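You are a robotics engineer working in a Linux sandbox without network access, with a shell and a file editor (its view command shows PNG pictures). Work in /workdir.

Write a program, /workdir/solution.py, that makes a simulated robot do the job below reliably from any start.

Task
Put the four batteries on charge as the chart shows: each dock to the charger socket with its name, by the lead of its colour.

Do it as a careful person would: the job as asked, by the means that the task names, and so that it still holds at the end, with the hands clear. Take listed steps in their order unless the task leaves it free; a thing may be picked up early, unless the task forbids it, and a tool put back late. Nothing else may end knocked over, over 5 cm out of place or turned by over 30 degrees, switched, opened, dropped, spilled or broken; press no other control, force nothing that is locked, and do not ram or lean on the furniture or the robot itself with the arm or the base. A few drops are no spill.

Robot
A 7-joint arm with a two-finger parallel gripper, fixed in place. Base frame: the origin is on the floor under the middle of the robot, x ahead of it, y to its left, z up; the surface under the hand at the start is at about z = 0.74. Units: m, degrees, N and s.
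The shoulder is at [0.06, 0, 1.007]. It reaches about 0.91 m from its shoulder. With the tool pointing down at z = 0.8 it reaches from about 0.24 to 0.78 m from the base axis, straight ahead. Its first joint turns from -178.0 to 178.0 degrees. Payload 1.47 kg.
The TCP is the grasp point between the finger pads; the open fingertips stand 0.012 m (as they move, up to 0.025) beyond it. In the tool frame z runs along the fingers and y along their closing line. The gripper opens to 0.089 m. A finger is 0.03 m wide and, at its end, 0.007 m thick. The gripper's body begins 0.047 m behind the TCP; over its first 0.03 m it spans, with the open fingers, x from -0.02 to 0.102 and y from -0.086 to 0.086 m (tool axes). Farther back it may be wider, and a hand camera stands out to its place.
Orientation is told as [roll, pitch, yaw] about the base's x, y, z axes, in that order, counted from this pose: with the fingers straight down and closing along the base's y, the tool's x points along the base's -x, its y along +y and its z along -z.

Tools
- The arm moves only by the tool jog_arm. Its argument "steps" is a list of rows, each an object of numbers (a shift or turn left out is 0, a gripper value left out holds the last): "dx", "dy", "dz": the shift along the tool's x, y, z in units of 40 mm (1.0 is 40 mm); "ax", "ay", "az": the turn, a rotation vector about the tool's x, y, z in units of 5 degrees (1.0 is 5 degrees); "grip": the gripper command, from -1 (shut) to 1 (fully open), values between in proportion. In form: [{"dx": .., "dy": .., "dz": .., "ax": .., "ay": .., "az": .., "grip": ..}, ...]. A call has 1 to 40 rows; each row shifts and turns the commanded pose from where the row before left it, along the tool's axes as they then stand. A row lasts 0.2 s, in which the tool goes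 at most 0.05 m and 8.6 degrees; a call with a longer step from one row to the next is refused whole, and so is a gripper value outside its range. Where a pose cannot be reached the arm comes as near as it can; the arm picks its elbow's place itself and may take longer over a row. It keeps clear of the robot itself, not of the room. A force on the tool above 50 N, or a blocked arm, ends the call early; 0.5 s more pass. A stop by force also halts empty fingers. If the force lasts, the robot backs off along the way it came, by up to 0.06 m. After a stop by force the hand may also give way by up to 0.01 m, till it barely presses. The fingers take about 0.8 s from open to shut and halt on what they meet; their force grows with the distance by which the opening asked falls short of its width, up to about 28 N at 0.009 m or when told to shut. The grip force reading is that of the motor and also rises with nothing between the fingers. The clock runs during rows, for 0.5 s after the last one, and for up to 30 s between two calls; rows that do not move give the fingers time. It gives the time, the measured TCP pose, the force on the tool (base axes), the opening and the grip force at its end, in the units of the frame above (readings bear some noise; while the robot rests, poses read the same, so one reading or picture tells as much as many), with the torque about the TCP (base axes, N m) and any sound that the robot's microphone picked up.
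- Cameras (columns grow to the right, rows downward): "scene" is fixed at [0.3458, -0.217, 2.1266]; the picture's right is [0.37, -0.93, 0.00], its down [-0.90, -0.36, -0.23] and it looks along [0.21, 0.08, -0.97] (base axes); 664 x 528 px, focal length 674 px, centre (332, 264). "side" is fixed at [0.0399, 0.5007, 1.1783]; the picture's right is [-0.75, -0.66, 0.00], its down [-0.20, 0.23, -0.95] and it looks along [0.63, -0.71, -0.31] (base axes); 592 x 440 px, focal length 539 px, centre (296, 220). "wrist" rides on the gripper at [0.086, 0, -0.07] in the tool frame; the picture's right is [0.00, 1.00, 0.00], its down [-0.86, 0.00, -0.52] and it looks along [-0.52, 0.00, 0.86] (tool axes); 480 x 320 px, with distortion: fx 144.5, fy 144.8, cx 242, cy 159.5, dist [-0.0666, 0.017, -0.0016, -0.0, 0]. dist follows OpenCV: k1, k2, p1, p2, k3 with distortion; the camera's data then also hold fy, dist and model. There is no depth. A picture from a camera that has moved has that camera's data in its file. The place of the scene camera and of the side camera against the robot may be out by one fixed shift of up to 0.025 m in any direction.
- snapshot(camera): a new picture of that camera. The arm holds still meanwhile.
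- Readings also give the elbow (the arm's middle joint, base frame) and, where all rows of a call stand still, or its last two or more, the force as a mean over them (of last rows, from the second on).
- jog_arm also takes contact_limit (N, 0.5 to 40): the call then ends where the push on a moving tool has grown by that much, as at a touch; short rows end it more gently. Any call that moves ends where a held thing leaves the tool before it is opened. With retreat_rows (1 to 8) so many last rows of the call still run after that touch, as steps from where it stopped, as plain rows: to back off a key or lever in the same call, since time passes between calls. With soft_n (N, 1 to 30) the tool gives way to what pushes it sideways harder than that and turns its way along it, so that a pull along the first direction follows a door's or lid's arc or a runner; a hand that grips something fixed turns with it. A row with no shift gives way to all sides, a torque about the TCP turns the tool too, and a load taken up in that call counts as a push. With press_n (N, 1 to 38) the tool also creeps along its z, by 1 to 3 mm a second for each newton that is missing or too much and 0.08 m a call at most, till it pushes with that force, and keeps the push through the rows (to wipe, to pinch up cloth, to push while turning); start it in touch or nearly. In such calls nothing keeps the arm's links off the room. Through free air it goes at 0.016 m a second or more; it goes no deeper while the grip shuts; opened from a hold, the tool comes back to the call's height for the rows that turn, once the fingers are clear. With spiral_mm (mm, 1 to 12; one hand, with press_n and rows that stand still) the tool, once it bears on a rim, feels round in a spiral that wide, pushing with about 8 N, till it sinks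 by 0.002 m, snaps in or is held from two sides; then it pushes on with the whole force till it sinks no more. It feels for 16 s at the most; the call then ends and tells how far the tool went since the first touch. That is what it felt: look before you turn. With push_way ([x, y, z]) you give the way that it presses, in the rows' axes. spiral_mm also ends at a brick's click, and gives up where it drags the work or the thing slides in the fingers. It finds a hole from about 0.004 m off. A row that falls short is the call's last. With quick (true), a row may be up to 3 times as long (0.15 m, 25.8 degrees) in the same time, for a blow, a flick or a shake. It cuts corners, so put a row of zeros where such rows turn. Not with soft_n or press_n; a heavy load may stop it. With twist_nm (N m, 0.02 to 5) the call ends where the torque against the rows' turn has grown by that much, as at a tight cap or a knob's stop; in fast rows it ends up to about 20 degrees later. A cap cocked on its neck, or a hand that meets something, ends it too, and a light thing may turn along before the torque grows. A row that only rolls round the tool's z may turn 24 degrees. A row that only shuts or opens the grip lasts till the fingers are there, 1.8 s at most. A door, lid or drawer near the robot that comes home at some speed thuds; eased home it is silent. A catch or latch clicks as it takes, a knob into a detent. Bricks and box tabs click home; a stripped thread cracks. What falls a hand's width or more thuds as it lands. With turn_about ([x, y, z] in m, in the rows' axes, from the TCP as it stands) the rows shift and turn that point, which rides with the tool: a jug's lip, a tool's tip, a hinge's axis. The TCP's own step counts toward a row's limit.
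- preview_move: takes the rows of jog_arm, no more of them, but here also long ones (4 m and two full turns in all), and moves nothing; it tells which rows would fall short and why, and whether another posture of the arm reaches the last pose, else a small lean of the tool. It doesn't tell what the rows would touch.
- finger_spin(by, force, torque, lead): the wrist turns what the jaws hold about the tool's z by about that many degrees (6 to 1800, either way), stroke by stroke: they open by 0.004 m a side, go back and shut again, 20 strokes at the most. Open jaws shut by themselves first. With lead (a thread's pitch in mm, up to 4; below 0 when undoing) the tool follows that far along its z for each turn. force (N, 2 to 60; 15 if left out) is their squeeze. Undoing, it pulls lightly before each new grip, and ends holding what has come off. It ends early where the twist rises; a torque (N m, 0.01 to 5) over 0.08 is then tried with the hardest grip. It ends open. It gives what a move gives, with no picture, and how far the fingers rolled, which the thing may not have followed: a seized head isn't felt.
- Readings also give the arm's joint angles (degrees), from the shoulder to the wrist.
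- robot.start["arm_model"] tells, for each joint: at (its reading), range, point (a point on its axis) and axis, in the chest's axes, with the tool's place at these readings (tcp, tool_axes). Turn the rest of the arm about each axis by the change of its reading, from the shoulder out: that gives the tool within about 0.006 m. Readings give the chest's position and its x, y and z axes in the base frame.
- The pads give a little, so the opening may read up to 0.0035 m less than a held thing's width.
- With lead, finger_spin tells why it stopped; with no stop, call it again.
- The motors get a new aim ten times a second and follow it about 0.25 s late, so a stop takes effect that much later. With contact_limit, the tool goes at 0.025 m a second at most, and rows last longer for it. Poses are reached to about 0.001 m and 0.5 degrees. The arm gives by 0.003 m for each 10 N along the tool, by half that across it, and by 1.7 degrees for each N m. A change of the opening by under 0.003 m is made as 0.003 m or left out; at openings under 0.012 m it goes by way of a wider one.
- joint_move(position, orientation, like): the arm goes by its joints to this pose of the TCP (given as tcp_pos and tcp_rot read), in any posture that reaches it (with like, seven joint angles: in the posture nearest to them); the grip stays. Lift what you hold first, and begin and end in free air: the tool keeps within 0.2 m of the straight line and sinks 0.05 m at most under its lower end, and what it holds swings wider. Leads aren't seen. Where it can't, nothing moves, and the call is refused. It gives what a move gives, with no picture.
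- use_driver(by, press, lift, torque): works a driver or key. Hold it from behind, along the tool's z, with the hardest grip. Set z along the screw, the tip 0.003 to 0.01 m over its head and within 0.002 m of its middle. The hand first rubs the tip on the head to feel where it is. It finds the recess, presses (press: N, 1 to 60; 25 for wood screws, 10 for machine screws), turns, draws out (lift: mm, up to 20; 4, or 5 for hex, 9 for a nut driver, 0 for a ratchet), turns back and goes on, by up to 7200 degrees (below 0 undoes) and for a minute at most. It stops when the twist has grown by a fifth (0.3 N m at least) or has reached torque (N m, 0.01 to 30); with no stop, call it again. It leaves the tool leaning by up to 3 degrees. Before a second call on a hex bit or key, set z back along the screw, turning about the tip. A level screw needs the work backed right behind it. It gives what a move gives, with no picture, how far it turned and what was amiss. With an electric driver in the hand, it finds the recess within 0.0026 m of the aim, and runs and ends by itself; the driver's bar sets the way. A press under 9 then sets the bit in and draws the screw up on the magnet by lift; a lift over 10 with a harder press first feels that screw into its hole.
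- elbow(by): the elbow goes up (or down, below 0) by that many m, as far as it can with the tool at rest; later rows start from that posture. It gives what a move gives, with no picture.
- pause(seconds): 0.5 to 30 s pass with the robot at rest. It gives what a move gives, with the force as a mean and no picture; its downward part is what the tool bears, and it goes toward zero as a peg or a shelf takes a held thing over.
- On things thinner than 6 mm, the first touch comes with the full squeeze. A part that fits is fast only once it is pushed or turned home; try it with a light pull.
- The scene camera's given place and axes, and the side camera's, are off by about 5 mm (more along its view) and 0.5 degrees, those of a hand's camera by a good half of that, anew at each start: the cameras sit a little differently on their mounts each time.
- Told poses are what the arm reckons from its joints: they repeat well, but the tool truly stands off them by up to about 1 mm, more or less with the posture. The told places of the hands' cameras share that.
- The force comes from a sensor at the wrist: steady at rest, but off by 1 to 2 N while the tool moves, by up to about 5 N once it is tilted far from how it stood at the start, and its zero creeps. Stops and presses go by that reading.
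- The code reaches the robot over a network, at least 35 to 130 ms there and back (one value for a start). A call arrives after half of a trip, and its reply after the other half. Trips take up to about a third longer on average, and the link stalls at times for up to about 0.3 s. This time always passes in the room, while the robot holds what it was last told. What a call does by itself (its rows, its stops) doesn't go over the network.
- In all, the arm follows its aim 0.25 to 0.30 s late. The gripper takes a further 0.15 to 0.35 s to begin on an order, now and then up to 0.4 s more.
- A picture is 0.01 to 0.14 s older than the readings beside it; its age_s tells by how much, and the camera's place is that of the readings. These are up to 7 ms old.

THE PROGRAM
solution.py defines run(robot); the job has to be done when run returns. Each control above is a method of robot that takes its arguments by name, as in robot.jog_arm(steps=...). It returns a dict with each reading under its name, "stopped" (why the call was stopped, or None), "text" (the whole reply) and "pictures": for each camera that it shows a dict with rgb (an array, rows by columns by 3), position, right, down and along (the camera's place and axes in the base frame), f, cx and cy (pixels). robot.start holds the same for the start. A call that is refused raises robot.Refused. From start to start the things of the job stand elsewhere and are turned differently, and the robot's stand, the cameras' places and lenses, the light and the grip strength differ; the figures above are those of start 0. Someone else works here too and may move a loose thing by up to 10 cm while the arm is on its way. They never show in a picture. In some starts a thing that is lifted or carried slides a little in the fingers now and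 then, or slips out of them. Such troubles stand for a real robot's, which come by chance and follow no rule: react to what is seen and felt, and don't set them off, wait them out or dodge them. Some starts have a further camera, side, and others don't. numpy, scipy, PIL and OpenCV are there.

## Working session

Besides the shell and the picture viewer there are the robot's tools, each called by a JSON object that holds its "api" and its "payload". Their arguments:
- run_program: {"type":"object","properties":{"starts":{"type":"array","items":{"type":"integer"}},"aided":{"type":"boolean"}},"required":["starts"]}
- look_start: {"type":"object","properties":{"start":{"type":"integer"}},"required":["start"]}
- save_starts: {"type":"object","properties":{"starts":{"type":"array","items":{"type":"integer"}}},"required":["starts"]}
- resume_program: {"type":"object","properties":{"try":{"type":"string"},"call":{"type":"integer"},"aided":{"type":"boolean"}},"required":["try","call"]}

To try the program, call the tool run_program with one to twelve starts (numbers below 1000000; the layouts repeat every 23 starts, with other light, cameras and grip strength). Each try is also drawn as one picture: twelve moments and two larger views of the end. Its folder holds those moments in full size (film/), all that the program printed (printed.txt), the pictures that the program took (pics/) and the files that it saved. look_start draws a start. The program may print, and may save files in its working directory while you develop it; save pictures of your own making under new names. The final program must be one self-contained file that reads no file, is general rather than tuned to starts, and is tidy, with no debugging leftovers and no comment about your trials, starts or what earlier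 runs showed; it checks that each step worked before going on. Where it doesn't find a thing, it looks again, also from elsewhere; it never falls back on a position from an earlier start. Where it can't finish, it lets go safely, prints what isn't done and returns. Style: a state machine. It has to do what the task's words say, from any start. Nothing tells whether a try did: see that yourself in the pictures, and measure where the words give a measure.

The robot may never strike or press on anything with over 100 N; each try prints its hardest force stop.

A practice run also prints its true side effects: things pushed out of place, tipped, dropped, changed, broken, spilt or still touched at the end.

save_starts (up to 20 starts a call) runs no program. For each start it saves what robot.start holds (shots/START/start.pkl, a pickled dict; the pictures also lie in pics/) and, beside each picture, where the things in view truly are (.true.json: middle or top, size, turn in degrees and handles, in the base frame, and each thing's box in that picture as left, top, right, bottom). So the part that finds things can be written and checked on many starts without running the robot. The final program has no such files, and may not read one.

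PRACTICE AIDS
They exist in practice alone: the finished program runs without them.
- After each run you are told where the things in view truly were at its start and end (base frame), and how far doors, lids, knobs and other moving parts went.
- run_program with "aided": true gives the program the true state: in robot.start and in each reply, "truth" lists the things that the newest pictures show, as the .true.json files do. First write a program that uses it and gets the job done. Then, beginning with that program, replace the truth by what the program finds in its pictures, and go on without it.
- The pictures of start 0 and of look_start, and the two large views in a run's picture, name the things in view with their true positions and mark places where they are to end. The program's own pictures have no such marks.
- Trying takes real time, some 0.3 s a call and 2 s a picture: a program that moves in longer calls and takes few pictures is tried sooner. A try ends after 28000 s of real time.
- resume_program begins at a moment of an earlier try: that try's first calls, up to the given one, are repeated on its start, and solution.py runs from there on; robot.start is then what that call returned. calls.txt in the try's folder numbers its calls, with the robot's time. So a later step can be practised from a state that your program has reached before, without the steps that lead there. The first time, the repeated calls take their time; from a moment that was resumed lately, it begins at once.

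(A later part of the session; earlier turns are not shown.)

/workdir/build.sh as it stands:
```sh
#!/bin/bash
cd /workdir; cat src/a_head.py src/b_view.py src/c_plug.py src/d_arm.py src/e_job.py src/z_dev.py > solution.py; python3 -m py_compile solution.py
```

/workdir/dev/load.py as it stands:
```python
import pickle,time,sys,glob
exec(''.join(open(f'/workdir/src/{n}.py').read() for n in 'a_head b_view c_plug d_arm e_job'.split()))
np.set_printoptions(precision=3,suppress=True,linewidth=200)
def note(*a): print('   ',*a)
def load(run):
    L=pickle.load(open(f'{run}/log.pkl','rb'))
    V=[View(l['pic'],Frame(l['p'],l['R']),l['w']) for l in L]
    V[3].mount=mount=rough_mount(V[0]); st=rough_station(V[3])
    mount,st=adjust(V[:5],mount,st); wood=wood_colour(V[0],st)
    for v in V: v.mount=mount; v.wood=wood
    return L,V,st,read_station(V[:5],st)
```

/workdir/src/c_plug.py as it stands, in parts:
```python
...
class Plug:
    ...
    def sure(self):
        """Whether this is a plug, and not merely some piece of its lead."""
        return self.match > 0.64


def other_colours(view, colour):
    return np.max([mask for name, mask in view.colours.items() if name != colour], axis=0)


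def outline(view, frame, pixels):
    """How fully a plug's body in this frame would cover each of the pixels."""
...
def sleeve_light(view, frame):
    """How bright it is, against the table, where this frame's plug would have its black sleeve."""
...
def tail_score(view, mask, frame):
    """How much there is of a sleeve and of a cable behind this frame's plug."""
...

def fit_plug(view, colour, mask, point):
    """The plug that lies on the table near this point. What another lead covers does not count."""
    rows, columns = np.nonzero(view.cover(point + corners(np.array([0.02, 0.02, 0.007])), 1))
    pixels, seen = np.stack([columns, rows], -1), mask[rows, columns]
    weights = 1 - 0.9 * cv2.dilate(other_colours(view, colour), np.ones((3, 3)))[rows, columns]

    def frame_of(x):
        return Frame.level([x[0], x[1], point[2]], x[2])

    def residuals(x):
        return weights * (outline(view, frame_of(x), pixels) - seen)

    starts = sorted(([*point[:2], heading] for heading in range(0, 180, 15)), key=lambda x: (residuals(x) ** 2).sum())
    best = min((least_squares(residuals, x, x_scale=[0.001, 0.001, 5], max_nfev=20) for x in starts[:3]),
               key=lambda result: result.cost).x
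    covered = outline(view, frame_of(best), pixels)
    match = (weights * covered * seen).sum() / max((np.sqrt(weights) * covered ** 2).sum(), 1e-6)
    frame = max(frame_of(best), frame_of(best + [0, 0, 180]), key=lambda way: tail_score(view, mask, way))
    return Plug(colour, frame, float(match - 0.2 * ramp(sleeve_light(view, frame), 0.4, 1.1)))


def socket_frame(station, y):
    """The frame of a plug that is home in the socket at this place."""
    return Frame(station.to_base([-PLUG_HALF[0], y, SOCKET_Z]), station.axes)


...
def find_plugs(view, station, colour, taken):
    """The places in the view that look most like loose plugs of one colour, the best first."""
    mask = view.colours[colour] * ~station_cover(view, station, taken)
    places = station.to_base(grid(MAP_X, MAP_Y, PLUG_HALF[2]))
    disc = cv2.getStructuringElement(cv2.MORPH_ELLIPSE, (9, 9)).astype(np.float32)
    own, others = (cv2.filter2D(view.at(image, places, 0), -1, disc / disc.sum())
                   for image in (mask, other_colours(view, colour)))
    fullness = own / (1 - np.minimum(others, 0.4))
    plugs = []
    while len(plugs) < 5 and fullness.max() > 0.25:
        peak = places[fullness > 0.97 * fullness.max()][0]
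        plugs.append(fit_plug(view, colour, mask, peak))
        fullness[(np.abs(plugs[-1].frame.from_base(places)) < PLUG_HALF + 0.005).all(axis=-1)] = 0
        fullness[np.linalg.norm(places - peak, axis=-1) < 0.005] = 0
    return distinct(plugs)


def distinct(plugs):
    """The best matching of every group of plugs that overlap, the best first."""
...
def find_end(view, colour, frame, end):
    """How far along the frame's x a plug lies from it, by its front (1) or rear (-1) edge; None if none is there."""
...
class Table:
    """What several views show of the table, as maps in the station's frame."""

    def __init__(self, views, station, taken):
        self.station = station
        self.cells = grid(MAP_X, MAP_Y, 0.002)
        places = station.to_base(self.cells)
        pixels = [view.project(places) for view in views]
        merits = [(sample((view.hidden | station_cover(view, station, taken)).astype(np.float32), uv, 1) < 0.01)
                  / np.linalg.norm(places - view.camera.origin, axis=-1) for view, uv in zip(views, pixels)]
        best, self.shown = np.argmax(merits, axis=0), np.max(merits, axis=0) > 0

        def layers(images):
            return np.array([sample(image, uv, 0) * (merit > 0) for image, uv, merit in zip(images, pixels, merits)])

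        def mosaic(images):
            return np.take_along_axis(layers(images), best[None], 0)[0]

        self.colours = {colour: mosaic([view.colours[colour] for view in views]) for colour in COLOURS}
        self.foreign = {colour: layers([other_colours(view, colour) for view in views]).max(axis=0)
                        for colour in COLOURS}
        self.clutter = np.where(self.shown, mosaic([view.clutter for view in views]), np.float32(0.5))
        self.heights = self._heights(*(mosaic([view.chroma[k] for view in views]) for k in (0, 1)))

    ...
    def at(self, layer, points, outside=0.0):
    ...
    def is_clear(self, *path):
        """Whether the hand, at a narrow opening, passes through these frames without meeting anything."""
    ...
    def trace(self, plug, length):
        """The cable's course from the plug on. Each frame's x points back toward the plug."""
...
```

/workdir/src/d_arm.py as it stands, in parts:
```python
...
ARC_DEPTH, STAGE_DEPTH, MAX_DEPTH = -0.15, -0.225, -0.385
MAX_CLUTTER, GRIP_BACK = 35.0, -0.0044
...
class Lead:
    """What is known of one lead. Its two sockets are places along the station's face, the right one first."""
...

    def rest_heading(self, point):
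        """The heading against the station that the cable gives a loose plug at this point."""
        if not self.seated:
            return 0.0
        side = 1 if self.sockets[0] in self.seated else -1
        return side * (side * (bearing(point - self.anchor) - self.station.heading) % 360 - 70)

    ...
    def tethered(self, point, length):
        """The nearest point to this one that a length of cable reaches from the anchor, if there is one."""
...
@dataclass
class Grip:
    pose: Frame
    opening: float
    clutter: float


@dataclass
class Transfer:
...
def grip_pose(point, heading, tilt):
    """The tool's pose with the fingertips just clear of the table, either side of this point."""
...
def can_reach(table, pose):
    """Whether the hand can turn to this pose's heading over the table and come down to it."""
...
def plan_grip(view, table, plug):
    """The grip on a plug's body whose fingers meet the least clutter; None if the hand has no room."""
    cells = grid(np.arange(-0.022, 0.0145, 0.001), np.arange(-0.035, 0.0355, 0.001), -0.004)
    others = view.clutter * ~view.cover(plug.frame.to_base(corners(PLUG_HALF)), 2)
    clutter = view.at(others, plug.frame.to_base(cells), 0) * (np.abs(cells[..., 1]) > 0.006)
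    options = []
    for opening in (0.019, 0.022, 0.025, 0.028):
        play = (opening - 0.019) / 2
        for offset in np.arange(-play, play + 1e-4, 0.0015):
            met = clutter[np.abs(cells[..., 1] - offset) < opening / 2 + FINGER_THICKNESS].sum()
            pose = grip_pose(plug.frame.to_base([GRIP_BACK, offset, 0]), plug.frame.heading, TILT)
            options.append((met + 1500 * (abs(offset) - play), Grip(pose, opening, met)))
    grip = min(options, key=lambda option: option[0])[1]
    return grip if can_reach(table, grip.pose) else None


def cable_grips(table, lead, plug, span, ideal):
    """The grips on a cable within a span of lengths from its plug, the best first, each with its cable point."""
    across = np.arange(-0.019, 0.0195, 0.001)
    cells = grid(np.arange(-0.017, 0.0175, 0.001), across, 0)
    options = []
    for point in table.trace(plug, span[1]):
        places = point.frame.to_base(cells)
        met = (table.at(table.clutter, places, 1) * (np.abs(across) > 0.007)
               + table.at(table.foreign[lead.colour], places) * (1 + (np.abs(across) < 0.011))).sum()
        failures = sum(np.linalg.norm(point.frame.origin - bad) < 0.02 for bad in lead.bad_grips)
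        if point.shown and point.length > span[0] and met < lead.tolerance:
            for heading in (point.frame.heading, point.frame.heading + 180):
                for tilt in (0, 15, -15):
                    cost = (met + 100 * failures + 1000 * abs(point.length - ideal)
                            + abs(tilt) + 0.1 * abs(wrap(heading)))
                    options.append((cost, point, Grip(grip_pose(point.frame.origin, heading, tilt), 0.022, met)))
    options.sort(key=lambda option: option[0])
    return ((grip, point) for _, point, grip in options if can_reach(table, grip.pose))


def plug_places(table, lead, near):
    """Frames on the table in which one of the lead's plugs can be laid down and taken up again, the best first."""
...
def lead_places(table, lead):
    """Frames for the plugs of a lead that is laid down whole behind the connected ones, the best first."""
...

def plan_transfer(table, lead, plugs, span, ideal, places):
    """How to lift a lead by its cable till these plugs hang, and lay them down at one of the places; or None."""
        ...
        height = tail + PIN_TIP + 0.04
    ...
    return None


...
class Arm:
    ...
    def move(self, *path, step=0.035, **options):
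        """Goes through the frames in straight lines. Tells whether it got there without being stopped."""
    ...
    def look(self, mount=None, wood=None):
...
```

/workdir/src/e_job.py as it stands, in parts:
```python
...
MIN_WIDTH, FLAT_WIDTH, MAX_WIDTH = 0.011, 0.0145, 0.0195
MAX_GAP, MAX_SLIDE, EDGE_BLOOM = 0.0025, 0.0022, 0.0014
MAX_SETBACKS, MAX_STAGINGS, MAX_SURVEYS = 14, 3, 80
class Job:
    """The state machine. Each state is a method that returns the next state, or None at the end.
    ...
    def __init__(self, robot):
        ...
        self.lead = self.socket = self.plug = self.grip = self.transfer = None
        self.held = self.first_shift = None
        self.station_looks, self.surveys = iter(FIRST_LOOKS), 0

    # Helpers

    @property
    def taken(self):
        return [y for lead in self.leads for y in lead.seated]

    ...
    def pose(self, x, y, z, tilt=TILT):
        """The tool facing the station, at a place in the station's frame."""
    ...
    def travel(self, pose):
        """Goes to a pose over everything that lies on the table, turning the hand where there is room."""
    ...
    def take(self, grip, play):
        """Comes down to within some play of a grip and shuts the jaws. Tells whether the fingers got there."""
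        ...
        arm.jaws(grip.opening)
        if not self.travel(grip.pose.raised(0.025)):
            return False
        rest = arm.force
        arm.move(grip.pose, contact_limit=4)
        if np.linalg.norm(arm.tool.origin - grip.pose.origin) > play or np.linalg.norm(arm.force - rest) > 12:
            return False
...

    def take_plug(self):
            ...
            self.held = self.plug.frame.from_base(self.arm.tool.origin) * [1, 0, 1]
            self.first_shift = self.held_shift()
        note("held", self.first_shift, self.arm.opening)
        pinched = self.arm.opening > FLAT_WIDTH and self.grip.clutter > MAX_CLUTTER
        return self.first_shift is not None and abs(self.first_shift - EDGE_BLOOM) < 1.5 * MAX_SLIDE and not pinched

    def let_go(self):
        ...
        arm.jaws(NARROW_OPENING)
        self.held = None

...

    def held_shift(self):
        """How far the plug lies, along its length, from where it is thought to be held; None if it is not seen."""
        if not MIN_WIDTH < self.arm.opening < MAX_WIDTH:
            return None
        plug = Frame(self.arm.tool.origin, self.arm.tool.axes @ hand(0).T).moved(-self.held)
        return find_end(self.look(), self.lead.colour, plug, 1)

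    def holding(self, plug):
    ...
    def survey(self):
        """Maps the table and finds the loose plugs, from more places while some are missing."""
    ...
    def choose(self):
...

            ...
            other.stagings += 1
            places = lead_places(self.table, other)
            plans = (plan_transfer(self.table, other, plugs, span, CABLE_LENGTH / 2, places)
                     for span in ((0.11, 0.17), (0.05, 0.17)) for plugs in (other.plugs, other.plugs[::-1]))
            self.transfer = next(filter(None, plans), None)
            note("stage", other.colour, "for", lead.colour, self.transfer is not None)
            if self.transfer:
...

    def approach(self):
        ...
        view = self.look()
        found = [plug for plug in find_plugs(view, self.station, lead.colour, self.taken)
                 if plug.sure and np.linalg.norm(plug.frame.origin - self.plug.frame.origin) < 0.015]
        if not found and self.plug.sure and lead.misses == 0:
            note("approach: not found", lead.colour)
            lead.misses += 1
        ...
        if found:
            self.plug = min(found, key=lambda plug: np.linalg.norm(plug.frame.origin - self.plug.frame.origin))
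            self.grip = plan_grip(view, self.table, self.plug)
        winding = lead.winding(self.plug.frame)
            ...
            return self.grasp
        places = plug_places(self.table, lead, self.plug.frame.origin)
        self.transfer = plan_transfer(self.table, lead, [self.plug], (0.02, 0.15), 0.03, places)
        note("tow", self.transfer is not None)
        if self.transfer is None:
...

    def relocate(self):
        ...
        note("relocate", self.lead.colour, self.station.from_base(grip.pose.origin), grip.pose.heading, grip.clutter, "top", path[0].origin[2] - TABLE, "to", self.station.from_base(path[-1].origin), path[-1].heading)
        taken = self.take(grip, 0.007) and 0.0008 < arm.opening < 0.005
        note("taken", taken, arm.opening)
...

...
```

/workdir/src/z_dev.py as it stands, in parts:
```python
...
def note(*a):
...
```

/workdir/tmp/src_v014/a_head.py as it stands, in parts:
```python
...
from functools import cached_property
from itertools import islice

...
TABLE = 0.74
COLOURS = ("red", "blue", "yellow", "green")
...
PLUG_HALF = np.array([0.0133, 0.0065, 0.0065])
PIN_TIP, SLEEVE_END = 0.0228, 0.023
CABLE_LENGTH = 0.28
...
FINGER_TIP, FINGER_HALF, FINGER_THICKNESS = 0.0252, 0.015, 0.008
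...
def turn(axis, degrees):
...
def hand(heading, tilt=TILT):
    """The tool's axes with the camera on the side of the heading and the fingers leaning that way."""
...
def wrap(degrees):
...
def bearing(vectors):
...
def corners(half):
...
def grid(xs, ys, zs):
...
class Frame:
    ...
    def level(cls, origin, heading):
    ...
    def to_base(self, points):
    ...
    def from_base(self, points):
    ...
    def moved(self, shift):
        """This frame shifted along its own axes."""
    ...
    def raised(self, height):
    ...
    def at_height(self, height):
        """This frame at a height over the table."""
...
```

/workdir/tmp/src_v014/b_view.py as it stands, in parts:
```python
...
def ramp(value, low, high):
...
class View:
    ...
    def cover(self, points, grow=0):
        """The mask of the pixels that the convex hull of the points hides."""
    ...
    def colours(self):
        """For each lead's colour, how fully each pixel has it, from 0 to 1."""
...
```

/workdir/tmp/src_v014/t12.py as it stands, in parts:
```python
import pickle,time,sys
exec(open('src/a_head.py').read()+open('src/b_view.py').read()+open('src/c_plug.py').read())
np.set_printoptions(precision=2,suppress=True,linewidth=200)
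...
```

View /workdir/tmp/sheet.png

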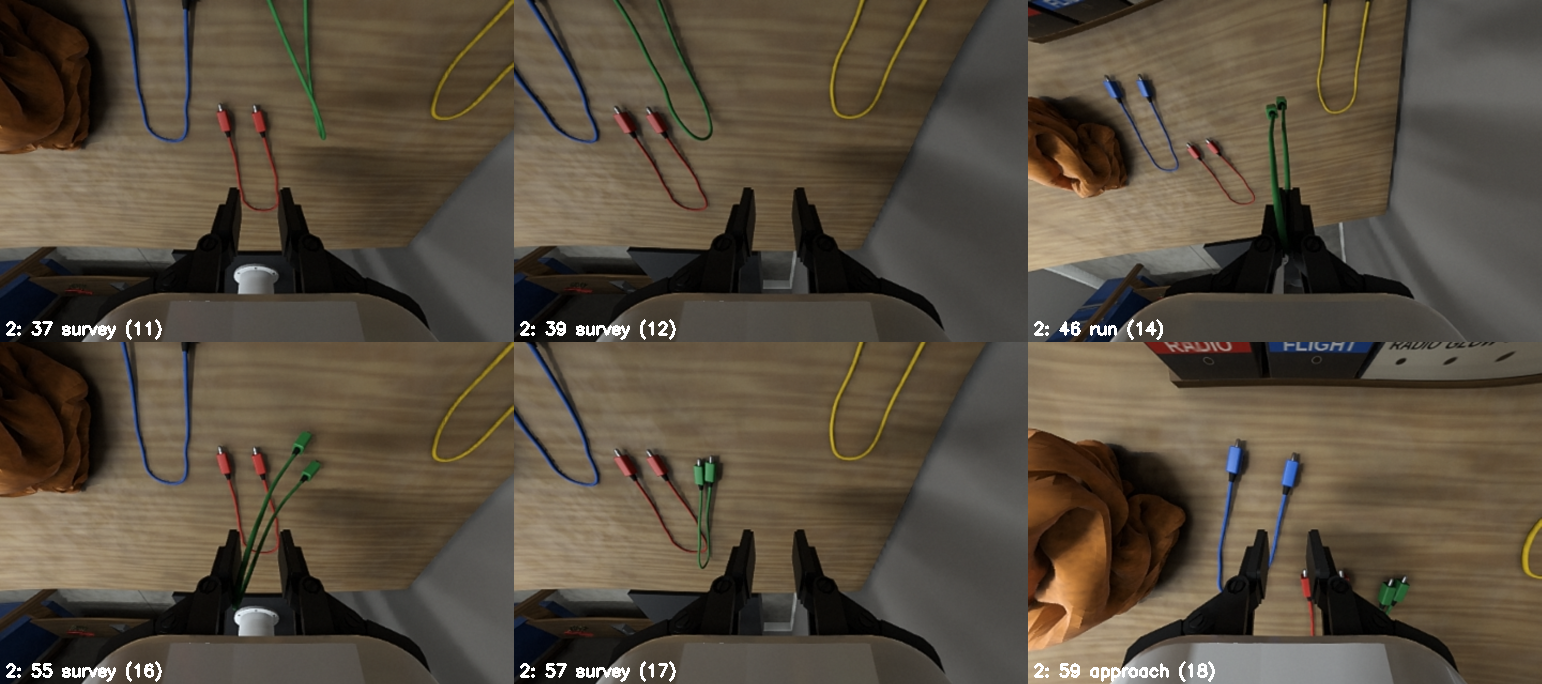

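```bash
cd /workdir && mkdir -p tmp/src_v017 && cp src/[a-e]_*.py src/z_dev.py tmp/src_v017/ && python3 - <<'EOF'
import re
p='src/c_plug.py'; s=open(p).read()
a=s.index('def fit_plug('); b=s.index('def socket_frame(')
s=s[:a]+'''def fit_plugs(view, colour, mask, point):
    """The plug that lies on the table near this point, or two side by side. What another lead covers does not count."""
    rows, columns = np.nonzero(view.cover(point + corners(np.array([0.022, 0.022, 0.007])), 1))
    pixels, seen = np.stack([columns, rows], -1), mask[rows, columns]
    weights = 1 - 0.9 * cv2.dilate(other_colours(view, colour), np.ones((3, 3)))[rows, columns]

    def frames(x):
        return [Frame.level([*place, point[2]], heading) for *place, heading in np.reshape(x, (-1, 3))]

    def residuals(x):
        return weights * (np.max([outline(view, frame, pixels) for frame in frames(x)], axis=0) - seen)

    def judged(frame):
        covered = outline(view, frame, pixels)
        match = (weights * covered * seen).sum() / max((np.sqrt(weights) * covered ** 2).sum(), 1e-6)
        frame = max(frame, Frame.level(frame.origin, frame.heading + 180), key=lambda way: tail_score(view, mask, way))
        return Plug(colour, frame, float(match - 0.2 * ramp(sleeve_light(view, frame), 0.4, 1.1)))

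    def fits(starts):
        best = sorted(starts, key=lambda x: (residuals(x) ** 2).sum())[:3]
        return [least_squares(residuals, x, x_scale=[0.001, 0.001, 5] * (len(x) // 3), max_nfev=20) for x in best]

    single = min(fits([*point[:2], heading] for heading in range(0, 180, 15)), key=lambda fit: fit.cost)
    plug = judged(frames(single.x)[0])
    area = outline(view, plug.frame, pixels).sum()
    if plug.sure and seen.sum() > 1.6 * area:
        around = point + grid(np.arange(-0.02, 0.021, 0.002), np.arange(-0.02, 0.021, 0.002), 0)
        shares = view.at(mask, around, 0)
        middle = np.tensordot(shares, around, 2) / shares.sum()
        starts = ([value for y in (-0.0075, 0.0075) for value in (*(middle + turn("z", heading)[:, 1] * y)[:2], heading)]
                  for heading in range(0, 180, 15))
        ways = sorted(starts, key=lambda x: -sum(tail_score(view, mask, judged(frame).frame) for frame in frames(x)))
        double = min(fits(ways[:4]), key=lambda fit: fit.cost)
        pair = distinct([judged(frame) for frame in frames(double.x)])
        if double.cost < 0.5 * single.cost and len(pair) == 2 and pair[1].match > 0.85:
            return pair
    return [plug]


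'''+s[b:]
s=s.replace('''        plugs.append(fit_plug(view, colour, mask, peak))
        fullness[(np.abs(plugs[-1].frame.from_base(places)) < PLUG_HALF + 0.005).all(axis=-1)] = 0
''','''        for plug in fit_plugs(view, colour, mask, peak):
            plugs.append(plug)
            fullness[(np.abs(plug.frame.from_base(places)) < PLUG_HALF + 0.005).all(axis=-1)] = 0
''')
s=s.replace('''        self.foreign = {colour: layers([other_colours(view, colour) for view in views]).max(axis=0)
                        for colour in COLOURS}
''','''        self.glimpses = {colour: layers([view.colours[colour] for view in views]).max(axis=0) for colour in COLOURS}
''')
s=s.replace('''    """What several views show of the table, as maps in the station's frame."""''','''    """What several views show of the table, as maps in the station's frame.

    The colours are taken from the nearest view. The glimpses unite all views, which spreads out what stands high.
    """''')
open(p,'w').write(s)
p='src/d_arm.py'; s=open(p).read()
s=s.replace('''    options = []
    for point in table.trace(plug, span[1]):
        places = point.frame.to_base(cells)
        met = (table.at(table.clutter, places, 1) * (np.abs(across) > 0.007)
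               + table.at(table.foreign[lead.colour], places) * (1 + (np.abs(across) < 0.011))).sum()
''','''    beside = np.maximum(table.clutter, 2 * table.glimpses[lead.colour])
    foreign = np.max([table.glimpses[colour] for colour in COLOURS if colour != lead.colour], axis=0)
    options = []
    for point in table.trace(plug, span[1]):
        places = point.frame.to_base(cells)
        met = (table.at(beside, places, 1) * (np.abs(across) > 0.007)
               + table.at(foreign, places) * (1 + (np.abs(across) < 0.011))).sum()
''')
open(p,'w').write(s)
EOF
cat > dev/t20.py <<'EOF'
exec(open('/workdir/dev/load.py').read())
L,V,st,wiring=load('runs/017_start2')
taken=[0.217,0.06,0.129,-0.02,0.02,-0.129]
ims=[]
for i,l in enumerate(L):
    if l['n']>=334 and l['cam']=='wrist' and ('survey' in l['tag'] or 'approach' in l['tag']) and l['n']<530:
        t=time.time(); P=find_plugs(V[i],st,'green',taken); t=time.time()-t
        T=[o for o in l['truth'] if o['name']=='green plug'] if l['truth'] else []
        print(l['tag'],f"{t:.1f}s",[(np.round(p.frame.origin[:2],3).tolist(),round(p.frame.heading),round(p.match,2)) for p in P[:3]],'|',[(np.round(o['middle'][:2],3).tolist()) for o in T])
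EOF
OMP_NUM_THREADS=1 python3 dev/t20.py 2>&1 | cut -c1-220 | head -50
```

```text
Traceback (most recent call last):
  File "/workdir/dev/t20.py", line 9, in <module>
    print(l['tag'],f"{t:.1f}s",[(np.round(p.frame.origin[:2],3).tolist(),round(p.frame.heading),round(p.match,2)) for p in P[:3]],'|',[(np.round(o['middle'][:2],3).tolist()) for o in T])
                                                                                                                                                 ~^^^^^^^^^^
KeyError: 'middle'
```

```bash
cd /workdir && cat dev/t17.py; python3 -c "
import pickle
L=pickle.load(open('runs/017_start2/log.pkl','rb'))
print(L[99]['truth'])" | cut -c1-900
```

```text
# find_plugs against truth: t17.py RUN...
exec(open('dev/load.py').read())
import collections,os
if os.environ.get('PATCH'): exec(open(os.environ['PATCH']).read())
stat=collections.Counter(); errs=[]
for run in sys.argv[1:]:
    L,V,st,W=load(run)
    for i,(l,v) in enumerate(zip(L,V)):
        if i<5 or l['cam']!='wrist' or l['w']<0.02 or not l['truth']: continue
        T=[t for t in l['truth'] if t['name'].endswith('plug')]
        taken=[y for y in np.r_[DOCKS,PORTS] if any(np.linalg.norm(np.array(t['centre'])-socket_frame(st,y).origin)<0.012 for t in T)]
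        for c in COLOURS:
            tt=[t for t in T if t['name'].startswith(c) and t['centre'][2]<0.765]
            if not tt: continue
            found=[f for f in find_plugs(v,st,c,taken) if f.sure]; used=set()
            for t in tt:
                p=np.array(t['centre']); dist=np.linalg.norm(p-v.camera.origin)
                vis=dist<0.3 and v.at(v.hidden.astype(np.float32),p+corners(np.array([.012,.012,.006])),1).max()==0
                d=[np.linalg.norm(f.frame.to_base([0,0,0])[:2]-p[:2]) for f in found]
                if d and min(d)<0.012:
                    k=int(np.argmin(d)); used.add(k); f=found[k]
                    if vis:
                        stat[c,'hit']+=1; e=f.frame.from_base(p); errs.append((dist,e[0]*1000,e[1]*1000,(f.frame.heading-t['yaw'])%180-90,f.match,COLOURS.index(c),i))
                elif vis:
                    stat[c,'miss']+=1; print(run[5:],i,l['tag'],'miss',c,st.from_base(p),'d',round(dist,2),'tilt',t['tilt'])
            for k,f in enumerate(found):
                if k not in used: stat[c,'false']+=1; print(run[5:],i,l['tag'],'false',c,st.from_base(f.frame.origin),round(f.match,2))
print(sorted(stat.items())); e=np.array(errs)
for name,m in (('near',e[:,0]<0.2),('far',e[:,0]>=0.2)): print(name,m.sum(),np.percentile(e[m][:,1:5],[1,5,50,95,99],axis=0).T)
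[{'name': 'red lead', 'centre': [0.604, 0.051, 0.76], 'corners': [[0.565, 0.092, 0.748], [0.556, 0.02, 0.745], [0.68, -0.03, 0.778], [0.68, 0.127, 0.776]], 'top_z': 0.778}, {'name': 'red plug', 'centre': [0.701, 0.127, 0.776], 'size': [0.013, 0.013, 0.046], 'yaw': -90.0, 'tilt': 90, 'foot_top_z': [0.769, 0.783]}, {'name': 'red plug', 'centre': [0.7, -0.03, 0.777], 'size': [0.013, 0.013, 0.046], 'yaw': -90.0, 'tilt': 87, 'foot_top_z': [0.769, 0.784]}, {'name': 'blue lead', 'centre': [0.604, -0.035, 0.757], 'corners': [[0.551, -0.008, 0.743], [0.549, -0.06, 0.743], [0.68, -0.109, 0.776], [0.68, 0.039, 0.775]], 'top_z': 0.776}, {'name': 'blue plug', 'centre': [0.701, 0.039, 0.775], 'size': [0.013, 0.013, 0.046], 'yaw': -89.0, 'tilt': 92, 'foot_top_z': [0.768, 0.783]}, {'name': 'blue plug', 'centre': [0.701, -0.109, 0.776], 'size': [0.013, 0.013, 0.046], 'yaw': -91.0, 'tilt': 90, 'foot_top_z
```

```bash
cd /workdir && sed -i "s/(np.round(o\['middle'\]\[:2\],3).tolist())/(np.round(o['centre'][:2],3).tolist(),o['yaw'])/" dev/t20.py && OMP_NUM_THREADS=1 python3 dev/t20.py 2>&1 | cut -c1-200 | sed 's/\[//g; s/\]//g; s/, /,/g' | head -60
```

```text
334 survey 0.5s (0.478,-0.082,-22,1.11),(0.475,-0.068,-1,1.1),(0.399,-0.054,-9,0.91) | (0.476,-0.067,172.0),(0.48,-0.083,-85.0)
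336 survey 0.5s (0.48,-0.082,-14,1.06),(0.476,-0.068,-5,1.06),(0.436,-0.065,168,0.82) | (0.476,-0.067,172.0),(0.48,-0.083,-85.0)
338 survey 0.5s (0.479,-0.082,-13,1.04),(0.477,-0.068,-7,1.0),(0.437,-0.066,165,0.57) | (0.476,-0.067,172.0),(0.48,-0.083,-85.0)
340 approach 0.7s (0.478,-0.068,-8,1.03),(0.482,-0.083,-13,1.03),(0.409,-0.058,169,0.73) | (0.476,-0.067,172.0),(0.48,-0.083,-85.0)
342 survey 0.4s (0.479,-0.082,-21,1.11),(0.474,-0.068,0,1.1),(0.422,-0.06,161,0.84) | (0.476,-0.067,172.0),(0.48,-0.083,-85.0)
344 survey 0.5s (0.476,-0.068,-6,1.06),(0.48,-0.082,-15,1.06),(0.434,-0.065,169,0.81) | (0.476,-0.067,172.0),(0.48,-0.083,-85.0)
346 survey 0.5s (0.48,-0.082,-13,1.04),(0.477,-0.068,-9,0.99),(0.441,-0.067,162,0.58) | (0.476,-0.067,172.0),(0.48,-0.083,-85.0)
348 approach 0.6s (0.48,-0.083,-15,1.05),(0.476,-0.067,-7,1.03),(0.402,-0.056,170,0.78) | (0.476,-0.067,172.0),(0.48,-0.083,-85.0)
356 survey 0.4s (0.479,-0.082,-20,1.1),(0.474,-0.068,1,1.09),(0.383,-0.051,-9,0.89) | (0.477,-0.067,172.0),(0.48,-0.083,-68.0)
358 survey 0.5s (0.476,-0.068,-5,1.06),(0.481,-0.082,-14,1.06),(0.437,-0.066,169,0.8) | (0.477,-0.067,172.0),(0.48,-0.083,-68.0)
360 survey 0.5s (0.48,-0.082,-13,1.05),(0.477,-0.068,-8,1.0),(0.441,-0.067,162,0.58) | (0.477,-0.067,172.0),(0.48,-0.083,-68.0)
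362 approach 0.5s (0.474,-0.073,-81,0.83),(0.428,-0.063,165,0.76),(0.387,-0.053,-4,0.68) | (0.477,-0.067,172.0),(0.48,-0.083,-68.0)
372 survey 0.5s (0.479,-0.082,-22,1.11),(0.475,-0.068,-3,1.09),(0.431,-0.063,160,0.95) | (0.477,-0.067,173.0),(0.48,-0.083,-43.0)
374 survey 0.5s (0.476,-0.068,-4,1.06),(0.481,-0.082,-15,1.06),(0.438,-0.066,169,0.82) | (0.477,-0.067,173.0),(0.48,-0.083,-43.0)
376 survey 0.5s (0.48,-0.081,-10,1.01),(0.477,-0.068,-5,0.98),(0.434,-0.065,165,0.61) | (0.477,-0.067,173.0),(0.48,-0.083,-43.0)
378 approach 0.6s (0.477,-0.067,-7,1.05),(0.48,-0.082,-13,1.04),(0.417,-0.06,168,0.76) | (0.477,-0.067,173.0),(0.48,-0.083,-43.0)
380 survey 0.4s (0.479,-0.082,-19,1.11),(0.474,-0.068,0,1.07),(0.424,-0.061,162,1.01) | (0.477,-0.067,173.0),(0.48,-0.083,-43.0)
382 survey 0.5s (0.48,-0.082,-15,1.06),(0.476,-0.068,-5,1.05),(0.437,-0.066,169,0.82) | (0.477,-0.067,173.0),(0.48,-0.083,-43.0)
384 survey 0.5s (0.48,-0.081,-10,1.03),(0.477,-0.069,-5,0.99),(0.435,-0.065,164,0.59) | (0.477,-0.067,173.0),(0.48,-0.083,-43.0)
386 approach 0.6s (0.481,-0.082,-15,1.05),(0.477,-0.068,-7,1.03),(0.436,-0.065,165,0.82) | (0.477,-0.067,173.0),(0.48,-0.083,-43.0)
399 survey 0.4s (0.475,-0.109,22,1.07),(0.483,-0.119,-10,0.96),(0.431,-0.122,-170,0.38) | (0.476,-0.109,-161.0),(0.483,-0.124,-175.0)
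401 survey 0.5s (0.483,-0.123,4,1.06),(0.476,-0.11,19,1.05),(0.362,-0.139,-165,0.81) | (0.476,-0.109,-161.0),(0.483,-0.124,-175.0)
403 survey 0.5s (0.483,-0.124,5,1.07),(0.476,-0.109,17,1.03),(0.401,-0.127,5,0.68) | (0.476,-0.109,-161.0),(0.483,-0.124,-175.0)
405 approach 0.4s (0.322,-0.143,6,0.79),(0.348,-0.138,5,0.7),(0.384,-0.131,-179,0.68) | (0.476,-0.109,-161.0),(0.483,-0.124,-175.0)
414 survey 0.4s (0.475,-0.109,21,1.06),(0.482,-0.12,-12,0.92),(0.391,-0.128,9,0.52) | (0.476,-0.108,-162.0),(0.483,-0.124,-175.0)
416 survey 0.5s (0.483,-0.124,5,1.06),(0.475,-0.11,19,1.06),(0.359,-0.137,12,0.77) | (0.476,-0.108,-162.0),(0.483,-0.124,-175.0)
418 survey 0.5s (0.483,-0.123,7,1.06),(0.476,-0.109,18,0.99),(0.418,-0.123,4,0.5) | (0.476,-0.108,-162.0),(0.483,-0.124,-175.0)
431 survey 0.4s (0.505,-0.234,-6,1.07),(0.497,-0.22,8,1.05),(0.459,-0.228,-174,0.76) | (0.497,-0.219,-174.0),(0.504,-0.235,-166.0)
433 survey 0.5s (0.505,-0.233,-1,1.05),(0.497,-0.22,8,1.05),(0.415,-0.231,8,0.63) | (0.497,-0.219,-174.0),(0.504,-0.235,-166.0)
435 survey 0.5s (0.504,-0.235,-4,1.06),(0.498,-0.219,7,1.05),(0.456,-0.227,2,0.81) | (0.497,-0.219,-174.0),(0.504,-0.235,-166.0)
437 approach 0.5s (0.505,-0.235,-4,1.05),(0.498,-0.219,7,1.03),(0.364,-0.226,-179,0.85) | (0.497,-0.219,-174.0),(0.504,-0.235,-166.0)
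450 survey 0.6s (0.483,-0.177,8,1.09),(0.491,-0.191,-14,1.07),(0.444,-0.183,-174,0.67) | (0.484,-0.175,-174.0),(0.491,-0.191,175.0)
452 survey 0.5s (0.492,-0.19,-6,1.06),(0.484,-0.177,10,1.05),(0.406,-0.184,178,0.64) | (0.484,-0.175,-174.0),(0.491,-0.191,175.0)
454 survey 0.5s (0.491,-0.191,-12,1.07),(0.484,-0.175,7,1.07),(0.438,-0.18,179,0.69) | (0.484,-0.175,-174.0),(0.491,-0.191,175.0)
456 approach 0.6s (0.486,-0.175,5,1.04),(0.492,-0.191,-7,1.04),(0.374,-0.178,178,0.72) | (0.484,-0.175,-174.0),(0.491,-0.191,175.0)
458 survey 0.6s (0.483,-0.176,7,1.08),(0.491,-0.191,-12,1.07),(0.445,-0.183,-175,0.67) | (0.484,-0.175,-174.0),(0.491,-0.191,175.0)
460 survey 0.5s (0.492,-0.19,-7,1.05),(0.484,-0.177,10,1.05),(0.407,-0.184,178,0.65) | (0.484,-0.175,-174.0),(0.491,-0.191,175.0)
462 survey 0.5s (0.484,-0.175,7,1.08),(0.491,-0.191,-13,1.08),(0.438,-0.18,179,0.72) | (0.484,-0.175,-174.0),(0.491,-0.191,175.0)
464 approach 0.6s (0.485,-0.175,5,1.05),(0.491,-0.191,-7,1.04),(0.364,-0.177,2,0.69) | (0.484,-0.175,-174.0),(0.491,-0.191,175.0)
466 survey 0.4s (0.483,-0.177,8,1.08),(0.491,-0.192,-14,1.07),(0.456,-0.182,6,0.71) | (0.484,-0.175,-174.0),(0.491,-0.191,175.0)
468 survey 0.5s (0.492,-0.19,-6,1.05),(0.484,-0.177,11,1.05),(0.408,-0.184,-2,0.66) | (0.484,-0.175,-174.0),(0.491,-0.191,175.0)
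470 survey 0.5s (0.491,-0.191,-10,1.07),(0.484,-0.175,6,1.07),(0.442,-0.181,178,0.78) | (0.484,-0.175,-174.0),(0.491,-0.191,175.0)
472 approach 0.6s (0.492,-0.192,-8,1.05),(0.484,-0.175,6,1.02),(0.354,-0.177,179,0.78) | (0.484,-0.175,-174.0),(0.491,-0.191,175.0)
485 survey 0.3s (0.484,-0.122,1,0.8),(0.495,-0.135,93,0.76),(0.381,-0.128,8,0.58) | (0.484,-0.122,-173.0),(0.491,-0.14,171.0)
487 survey 0.5s (0.483,-0.124,13,1.06),(0.492,-0.139,-7,1.06),(0.401,-0.131,-2,0.73) | (0.484,-0.122,-173.0),(0.491,-0.14,171.0)
489 survey 0.5s (0.491,-0.14,-5,1.07),(0.484,-0.122,7,0.98),(0.411,-0.125,176,0.7) | (0.484,-0.122,-173.0),(0.491,-0.14,171.0)
491 approach 0.7s (0.487,-0.122,8,1.02),(0.493,-0.137,36,0.87),(0.338,-0.126,-1,0.79) | (0.484,-0.122,-173.0),(0.491,-0.14,171.0)
493 survey 0.3s (0.484,-0.121,177,0.77),(0.496,-0.135,90,0.75),(0.364,-0.129,8,0.56) | (0.484,-0.122,-173.0),(0.491,-0.14,171.0)
495 survey 0.5s (0.483,-0.124,11,1.06),(0.492,-0.139,-6,1.05),(0.403,-0.131,-1,0.73) | (0.484,-0.122,-173.0),(0.491,-0.14,171.0)
497 survey 0.5s (0.491,-0.14,-5,1.07),(0.484,-0.122,6,0.99),(0.422,-0.125,172,0.69) | (0.484,-0.122,-173.0),(0.491,-0.14,171.0)
499 approach 0.6s (0.484,-0.122,8,1.04),(0.492,-0.14,-10,1.03),(0.357,-0.127,3,0.68) | (0.484,-0.122,-173.0),(0.491,-0.14,171.0)
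512 survey 0.5s (0.484,-0.062,6,1.07),(0.489,-0.079,-33,1.03),(0.356,-0.065,-3,0.83) | (0.485,-0.063,-173.0),(0.492,-0.081,168.0)
514 survey 0.5s (0.484,-0.064,11,1.07),(0.492,-0.081,-14,1.05),(0.377,-0.069,-169,0.63) | (0.485,-0.063,-173.0),(0.492,-0.081,168.0)
516 survey 0.5s (0.492,-0.079,-15,1.03),(0.485,-0.062,-3,0.87),(0.429,-0.06,155,0.51) | (0.485,-0.063,-173.0),(0.492,-0.081,168.0)
518 approach 0.5s (0.34,-0.065,5,0.72),(0.378,-0.065,9,0.63) | (0.485,-0.063,-173.0),(0.492,-0.081,168.0)
520 survey 0.5s (0.491,-0.08,-14,1.11),(0.484,-0.063,10,1.05),(0.354,-0.065,-3,0.86) | (0.485,-0.063,-173.0),(0.492,-0.081,168.0)
522 survey 0.5s (0.484,-0.064,10,1.06),(0.493,-0.081,-13,1.05),(0.382,-0.068,-170,0.66) | (0.485,-0.063,-173.0),(0.492,-0.081,168.0)
524 survey 0.5s (0.492,-0.079,-16,1.0),(0.485,-0.062,1,0.88),(0.423,-0.059,154,0.46) | (0.485,-0.063,-173.0),(0.492,-0.081,168.0)
526 approach 0.6s (0.493,-0.081,-9,1.04),(0.485,-0.063,6,1.03),(0.35,-0.065,178,0.8) | (0.485,-0.063,-173.0),(0.492,-0.081,168.0)
```

```bash
cd /workdir && python3 - <<'EOF'
p='src/d_arm.py'; s=open(p).read()
s=s.replace('''class Grip:
    pose: Frame
    opening: float
    clutter: float
''','''class Grip:
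    """A pose to shut the jaws in. The fingers come down a run-in ahead of it and slide back from there."""
    pose: Frame
    opening: float
    clutter: float
    run_in: float = 0.0
''')
a=s.index('def plan_transfer('); b=s.index('# -----',a)
s=s[:a]+'''def plan_lay(table, lead, grip, point, tail, place, swing):
    """How to lift a cable by this grip till a tail of it hangs, swing it, and lay it down backward from a place."""
    start, slack, height = point.frame.origin, CABLE_LENGTH - point.length - 0.025, tail + PIN_TIP + 0.04
    top = start + (0.25 * (lead.anchor - start) * [1, 1, 0] if lead.seated else 0) + [0, 0, height]
    place = place.at_height(start[2] - TABLE + 0.002)
    place = place.moved([max(MAX_DEPTH - table.station.from_base(place.to_base([-tail, 0, 0]))[0], 0), 0, 0])
    arc = [[0, 0, height], [0, 0, tail + 0.01]] + [[-tail * np.cos(a), 0, tail * np.sin(a)] for a in (1, 0.5, 0)]
    spins = [np.eye(3)] + [turn("z", swing)] * len(arc)
    path = [Frame(lead.tethered(stop, slack) + spin @ (grip.pose.origin - start), spin @ grip.pose.axes)
            for stop, spin in zip([top, *place.to_base(arc)], spins)]
    path[-1] = path[-1].at_height(grip.pose.origin[2] - TABLE + 0.002)
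    if abs(wrap(grip.pose.heading) + swing) < 125 and table.is_clear(grip.pose, *path) and can_reach(table, path[-1]):
        return Transfer(grip, path)
    return None


def lead_transfers(table, lead):
    """Ways to move a whole lead. It is laid down across the plane that it hangs in, so that its plugs land apart."""
    places = lead_places(table, lead)
    for span, plug in product(((0.11, 0.17), (0.05, 0.17)), lead.plugs):
        for grip, point in islice(cable_grips(table, lead, plug, span, CABLE_LENGTH / 2), 30):
            tail = SLEEVE_END + max(point.length, CABLE_LENGTH - point.length) - 0.015
            for place in places:
                for swing in sorted((place.heading + side - wrap(grip.pose.heading) for side in (90, -90)), key=abs):
                    yield plan_lay(table, lead, grip, point, tail, place, swing)


def end_transfers(table, lead, plug):
    """Ways to move one plug, hanging by its cable, to where it can be taken."""
    places = plug_places(table, lead, plug.frame.origin)
    for grip, point in islice(cable_grips(table, lead, plug, (0.02, 0.15), 0.03), 30):
        pointing = bearing(plug.frame.origin - point.frame.origin)
        for place in places:
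            yield plan_lay(table, lead, grip, point, SLEEVE_END + point.length, place, wrap(place.heading - pointing))


def pin_transfers(table, lead, plugs):
    """Ways to part two plugs that lie side by side, by taking the foremost one by its pin."""
    def by_pin(frame):
        return grip_pose(frame.to_base([PLUG_HALF[0] + FINGER_HALF + 0.002, 0, 0]), frame.heading, 0).raised(0.0015)

    footprint = grid(np.arange(PIN_TIP + 0.005, 0.06, 0.001), np.arange(-0.016, 0.0165, 0.001), 0)
    for plug, twin in sorted(permutations(plugs), key=lambda pair: pair[0].frame.from_base(pair[1].frame.origin)[0]):
        grip = Grip(by_pin(plug.frame), 0.0125, table.at(table.clutter, plug.frame.to_base(footprint)).sum(), 0.012)
        away = -np.sign(plug.frame.from_base(twin.frame.origin)[1])
        if grip.clutter < 3 * lead.tolerance and not lead.failures_at(grip.pose.origin) and can_reach(table, grip.pose):
            for place in plug_places(table, lead, plug.frame.to_base([0, 0.06 * away, 0])):
                path = [grip.pose.raised(0.04), by_pin(place).raised(0.04), by_pin(place).raised(0.001)]
                yield Transfer(grip, path) if table.is_clear(*path) else None


'''+s[b:]
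s=s.replace('''        failures = sum(np.linalg.norm(point.frame.origin - bad) < 0.02 for bad in lead.bad_grips)
''','')
s=s.replace('cost = (met + 100 * failures + 1000 * abs(point.length - ideal)','cost = (met + 100 * lead.failures_at(point.frame.origin) + 1000 * abs(point.length - ideal)')
s=s.replace('''    def rest_heading(self''','''    def failures_at(self, point):
        return sum(np.linalg.norm((point - bad)[:2]) < 0.02 for bad in self.bad_grips)

    def rest_heading(self''')
open(p,'w').write(s)

p='src/a_head.py'; s=open(p).read()
s=s.replace('from itertools import islice','from itertools import chain, islice, permutations, product')
open(p,'w').write(s)

p='src/e_job.py'; s=open(p).read()
s=s.replace('''            places = lead_places(self.table, other)
            plans = (plan_transfer(self.table, other, plugs, span, CABLE_LENGTH / 2, places)
                     for span in ((0.11, 0.17), (0.05, 0.17)) for plugs in (other.plugs, other.plugs[::-1]))
            self.transfer = next(filter(None, plans), None)
''','''            self.transfer = next(filter(None, lead_transfers(self.table, other)), None)
''')
s=s.replace('''        found = [plug for plug in find_plugs(view, self.station, lead.colour, self.taken)
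                 if plug.sure and np.linalg.norm(plug.frame.origin - self.plug.frame.origin) < 0.015]
        if not found and self.plug.sure and lead.misses == 0:
''','''        nearby = sorted((plug for plug in find_plugs(view, self.station, lead.colour, self.taken)
                         if plug.sure and plug.distance(self.plug) < 0.04), key=self.plug.distance)
        found = nearby and nearby[0].distance(self.plug) < 0.015
        if not found and self.plug.sure and lead.misses == 0:
''')
s=s.replace('''            self.plug = min(found, key=lambda plug: np.linalg.norm(plug.frame.origin - self.plug.frame.origin))
''','''            self.plug = nearby[0]
''')
s=s.replace('''        places = plug_places(self.table, lead, self.plug.frame.origin)
        self.transfer = plan_transfer(self.table, lead, [self.plug], (0.02, 0.15), 0.03, places)
''','''        parting = pin_transfers(self.table, lead, nearby[:2]) if len(nearby) > 1 and not lead.seated else []
        self.transfer = next(filter(None, chain(parting, end_transfers(self.table, lead, self.plug))), None)
''')
s=s.replace('''        if not self.travel(grip.pose.raised(0.025)):
            return False
        rest = arm.force
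        arm.move(grip.pose, contact_limit=4)
''','''        entry = grip.pose.moved([grip.run_in, 0, 0])
        if not self.travel(entry.raised(0.025)):
            return False
        rest = arm.force
        arm.move(*[entry] * bool(grip.run_in), grip.pose, contact_limit=4)
''')
s=s.replace('''        self.first_shift = None
        if self.take(self.grip, 0.0035):
            self.held = self.plug.frame.from_base(self.arm.tool.origin) * [1, 0, 1]
            self.first_shift = self.held_shift()
        note("held", self.first_shift, self.arm.opening)
        pinched = self.arm.opening > FLAT_WIDTH and self.grip.clutter > MAX_CLUTTER
        return self.first_shift is not None and abs(self.first_shift - EDGE_BLOOM) < 1.5 * MAX_SLIDE and not pinched
''','''        if not self.take(self.grip, 0.0035):
            return False
        self.held = self.plug.frame.from_base(self.arm.tool.origin) * [1, 0, 1]
        pinched = self.arm.opening > FLAT_WIDTH and self.grip.clutter > MAX_CLUTTER
        return not pinched and self.holds_plug(2 * MAX_SLIDE)
''')
s=s.replace('''    def held_shift(self):
        """How far the plug lies, along its length, from where it is thought to be held; None if it is not seen."""
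        if not MIN_WIDTH < self.arm.opening < MAX_WIDTH:
            return None
        plug = Frame(self.arm.tool.origin, self.arm.tool.axes @ hand(0).T).moved(-self.held)
        return find_end(self.look(), self.lead.colour, plug, 1)
''','''    def holds_plug(self, play):
        """Whether the plug is felt and seen to be held as it was taken. Setbacks make the picture count less."""
        if not MIN_WIDTH < self.arm.opening < MAX_WIDTH:
            note("held width", self.arm.opening)
            return False
        plug = Frame(self.arm.tool.origin, self.arm.tool.axes @ hand(0).T).moved(-self.held)
        shift = find_end(self.look(), self.lead.colour, plug, 1)
        note("held", shift, self.arm.opening)
        if shift is None:
            return self.lead.setbacks > 5 and self.arm.opening < FLAT_WIDTH
        return abs(shift - EDGE_BLOOM) < play + 0.0004 * self.lead.setbacks
''')
s=s.replace('''        shift = self.held_shift()
        note("carried", arrived, shift, arm.opening)
        firm = shift is not None and abs(shift - self.first_shift) < MAX_SLIDE
        return self.insert if arrived and firm else self.put_down
''','''        return self.insert if arrived and self.holds_plug(MAX_SLIDE) else self.put_down
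''')
s=s.replace('self.held = self.first_shift = None','self.held = None')
s=s.replace('0.0025, 0.0022, 0.0014','0.0025, 0.0023, 0.0012')
s=s.replace('0.0008 < arm.opening < 0.005','0.0008 < arm.opening < (0.0075 if grip.run_in else 0.005)')
open(p,'w').write(s)
p='src/c_plug.py'; s=open(p).read()
s=s.replace('''        return self.match > 0.64
''','''        return self.match > 0.64

    def distance(self, other):
        return np.linalg.norm(self.frame.origin - other.frame.origin)
''')
open(p,'w').write(s)
EOF
./build.sh; cat dev/plan.py
```

```text
# offline check of choose on the first survey of recorded runs
exec(open('dev/load.py').read())
cal=pickle.load(open('tmp/cal.pkl','rb'))
def cases():
    for s in range(12):
        L=[l for l in pickle.load(open(f'runs/006_start{s}/log.pkl','rb')) if l['cam']=='wrist']
        m,o,h,w=cal[s]; V=[View(l['pic'],Frame(l['p'],l['R']),l['w'],m,w) for l in L]; yield s,[V[7],V[0]],Frame.level(o,h)
    for s in (9,2,12,17):
        L,V,st,W=load(f'runs/014_start{s}'); yield s,V[5:7],st
for s,V,st in cases():
    class R: start=dict(tcp_pos=[0,0,0],tcp_rot=[0,0,0],width=0,contact_force=[0,0,0],text='',stopped=None,**{'joint angles':[0]*7})
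    j=Job(R); j.station=st; W=dict(red=(0.217,0.06),blue=(0.129,-0.02),yellow=(-0.129,0.02),green=(-0.217,-0.06))
    j.leads=[Lead(c,st,sorted(y)) for c,y in W.items()]
    j.table=Table(V,st,[])
    for l in j.leads: l.plugs=[p for p in distinct(sum((find_plugs(v,st,l.colour,[]) for v in V),[])) if p.sure][:2]
    print(s); t=time.time(); n=j.choose()
    T=j.transfer
    if T: print('     ',round(time.time()-t,2),st.from_base(T.grip.pose.origin),round(T.grip.pose.heading),round(T.grip.clutter),'top',round(T.path[0].origin[2]-TABLE,2),'->',st.from_base(T.path[-1].origin),round(T.path[-1].heading))
```

```bash
cd /workdir && cat > dev/replay.py <<'EOF'
# replay.py RUN call [call..]: re-plans from the survey that ended at that call (seated plugs from the notes)
exec(open('/workdir/dev/load.py').read())
import re
run=sys.argv[1]; L,V,st,W=load(run)
for call in map(int,sys.argv[2:]):
    class R: start=dict(tcp_pos=[0,0,0],tcp_rot=[0,0,0],width=0,contact_force=[0,0,0],text='',stopped=None,**{'joint angles':[0]*7})
    j=Job(R); j.station=st; j.leads=[Lead(c,st,sorted(y)) for c,y in W.items()]
    n=0
    for l in open(run+'/notes.txt'):
        m=re.match(r'#(\d+)',l)
        if m: n=int(m.group(1))
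        m=re.match(r'push (\w+) (\S+) home',l)
        if m and n<call: [x for x in j.leads if x.colour==m.group(1)][0].seated.add(float(m.group(2)))
    last=max(i for i,l in enumerate(L) if l['n']<=call and 'survey' in l['tag']); first=last
    while 'survey' in L[first-1]['tag'] and L[first]['n']-L[first-1]['n']<=2: first-=1
    it=iter(V[first:]); j.look=lambda: next(it); j.travel=lambda p: True; j.arm.settle=lambda p: None
    print('==',call); t=time.time(); s=j.survey()
    while s.__name__ in('choose','approach'): s=s()
    print('   ->',s.__name__,round(time.time()-t,1),'s'); T=j.transfer
    if s.__name__=='relocate': print('     ',j.lead.colour,st.from_base(T.grip.pose.origin),round(T.grip.pose.heading),'clutter',round(T.grip.clutter),'run-in',T.grip.run_in,'top',round(T.path[0].origin[2]-TABLE,2),'->',st.from_base(T.path[-1].origin),round(T.path[-1].heading))
EOF
OMP_NUM_THREADS=1 python3 dev/replay.py runs/017_start2 21 39 346 435 524 | cut -c1-200 | grep -v survey; OMP_NUM_THREADS=1 python3 dev/plan.py | grep -v touch
```

```text
== 21
    touch {'red': ({'green'}, {'green'}), 'yellow': ({'green', 'red'}, set()), 'green': ({'red'}, {'red'})}
    stage red for blue True
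   -> relocate 4.8 s
      red [-0.264 -0.004  0.027] 14 clutter 8 run-in 0.0 top 0.24 -> [-0.378  0.1    0.029] 90
== 39
    touch {}
    stage green for yellow True
   -> relocate 4.4 s
      green [-0.208  0.007  0.027] 20 clutter 30 run-in 0.0 top 0.26 -> [-0.385 -0.08   0.029] 90
== 346
    touch {}
    approach green -0.217 [-0.239  0.022] winding -7.154566897102711 1.02953075727439 (np.float32(252.22836), 0.019)
    tow True
   -> relocate 2.2 s
      green [-0.206 -0.001  0.028] -15 clutter 0 run-in 0.012 top 0.07 -> [-0.2   -0.05   0.029] 0
== 435
    touch {}
    approach green -0.217 [-0.218 -0.13 ] winding 6.583132959078682 1.026105931274605 (np.float32(297.8349), 0.019)
    tow True
   -> relocate 2.2 s
      green [-0.181 -0.147  0.028] -4 clutter 0 run-in 0.012 top 0.07 -> [-0.13  -0.16   0.029] 0
== 524
    touch {}
    approach green -0.217 [-0.231  0.026] winding 6.289461827091344 1.028619781723679 (np.float32(277.654), 0.019)
    tow True
   -> relocate 2.2 s
      green [-0.193  0.004  0.028] -9 clutter 0 run-in 0.012 top 0.07 -> [-0.2   -0.05   0.029] 0
0
    stage blue for blue True
      0.27 [-0.288  0.157  0.027] 89 15 top 0.27 -> [-0.385  0.19   0.029] 90
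1
    stage red for yellow True
      0.17 [-0.284 -0.012  0.027] 0 1 top 0.25 -> [-0.385 -0.03   0.029] -90
2
    stage red for yellow True
      0.21 [-0.259 -0.004  0.026] 7 2 top 0.25 -> [-0.383  0.1    0.028] 90
3
    stage green for blue True
      0.18 [-0.213 -0.009  0.026] -46 6 top 0.24 -> [-0.368  0.118  0.028] -105
4
    stage red for yellow True
      0.21 [-0.23   0.045  0.026] 10 8 top 0.24 -> [-0.373  0.04   0.028] 90
5
    stage green for blue True
      0.27 [-0.202 -0.026  0.026] 35 3 top 0.31 -> [-0.385  0.08   0.028] 90
6
    stage green for blue True
      0.22 [-0.246  0.11   0.027] 14 3 top 0.24 -> [-0.373  0.06   0.029] 90
7
    stage green for blue True
      0.24 [-0.235 -0.009  0.026] 64 2 top 0.24 -> [-0.378  0.04   0.028] 90
8
    stage green for blue True
      0.22 [-0.201  0.081  0.027] 16 5 top 0.24 -> [-0.373  0.06   0.029] 90
9
    stage green for blue True
      0.23 [-0.236 -0.013  0.026] -42 20 top 0.25 -> [-0.383  0.04   0.028] -90
10
    stage green for blue True
      0.27 [-0.249  0.123  0.026] 21 3 top 0.24 -> [-0.373  0.06   0.028] 90
11
    stage green for blue True
      0.23 [-0.22  -0.034  0.027] 53 6 top 0.24 -> [-0.373  0.04   0.029] 90
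9
    stage green for blue True
      0.23 [-0.236 -0.013  0.027] -40 24 top 0.25 -> [-0.378  0.171  0.029] -105
2
    stage red for yellow True
      0.2 [-0.259 -0.004  0.027] 6 2 top 0.25 -> [-0.362  0.169  0.029] 60
12
    stage red for yellow True
      0.22 [-0.218 -0.019  0.028] 14 0 top 0.25 -> [-0.382 -0.152  0.03 ] -75
17
    stage green for blue True
      0.21 [-0.296  0.087  0.026] -65 4 top 0.24 -> [-0.373  0.15   0.028] -90
```

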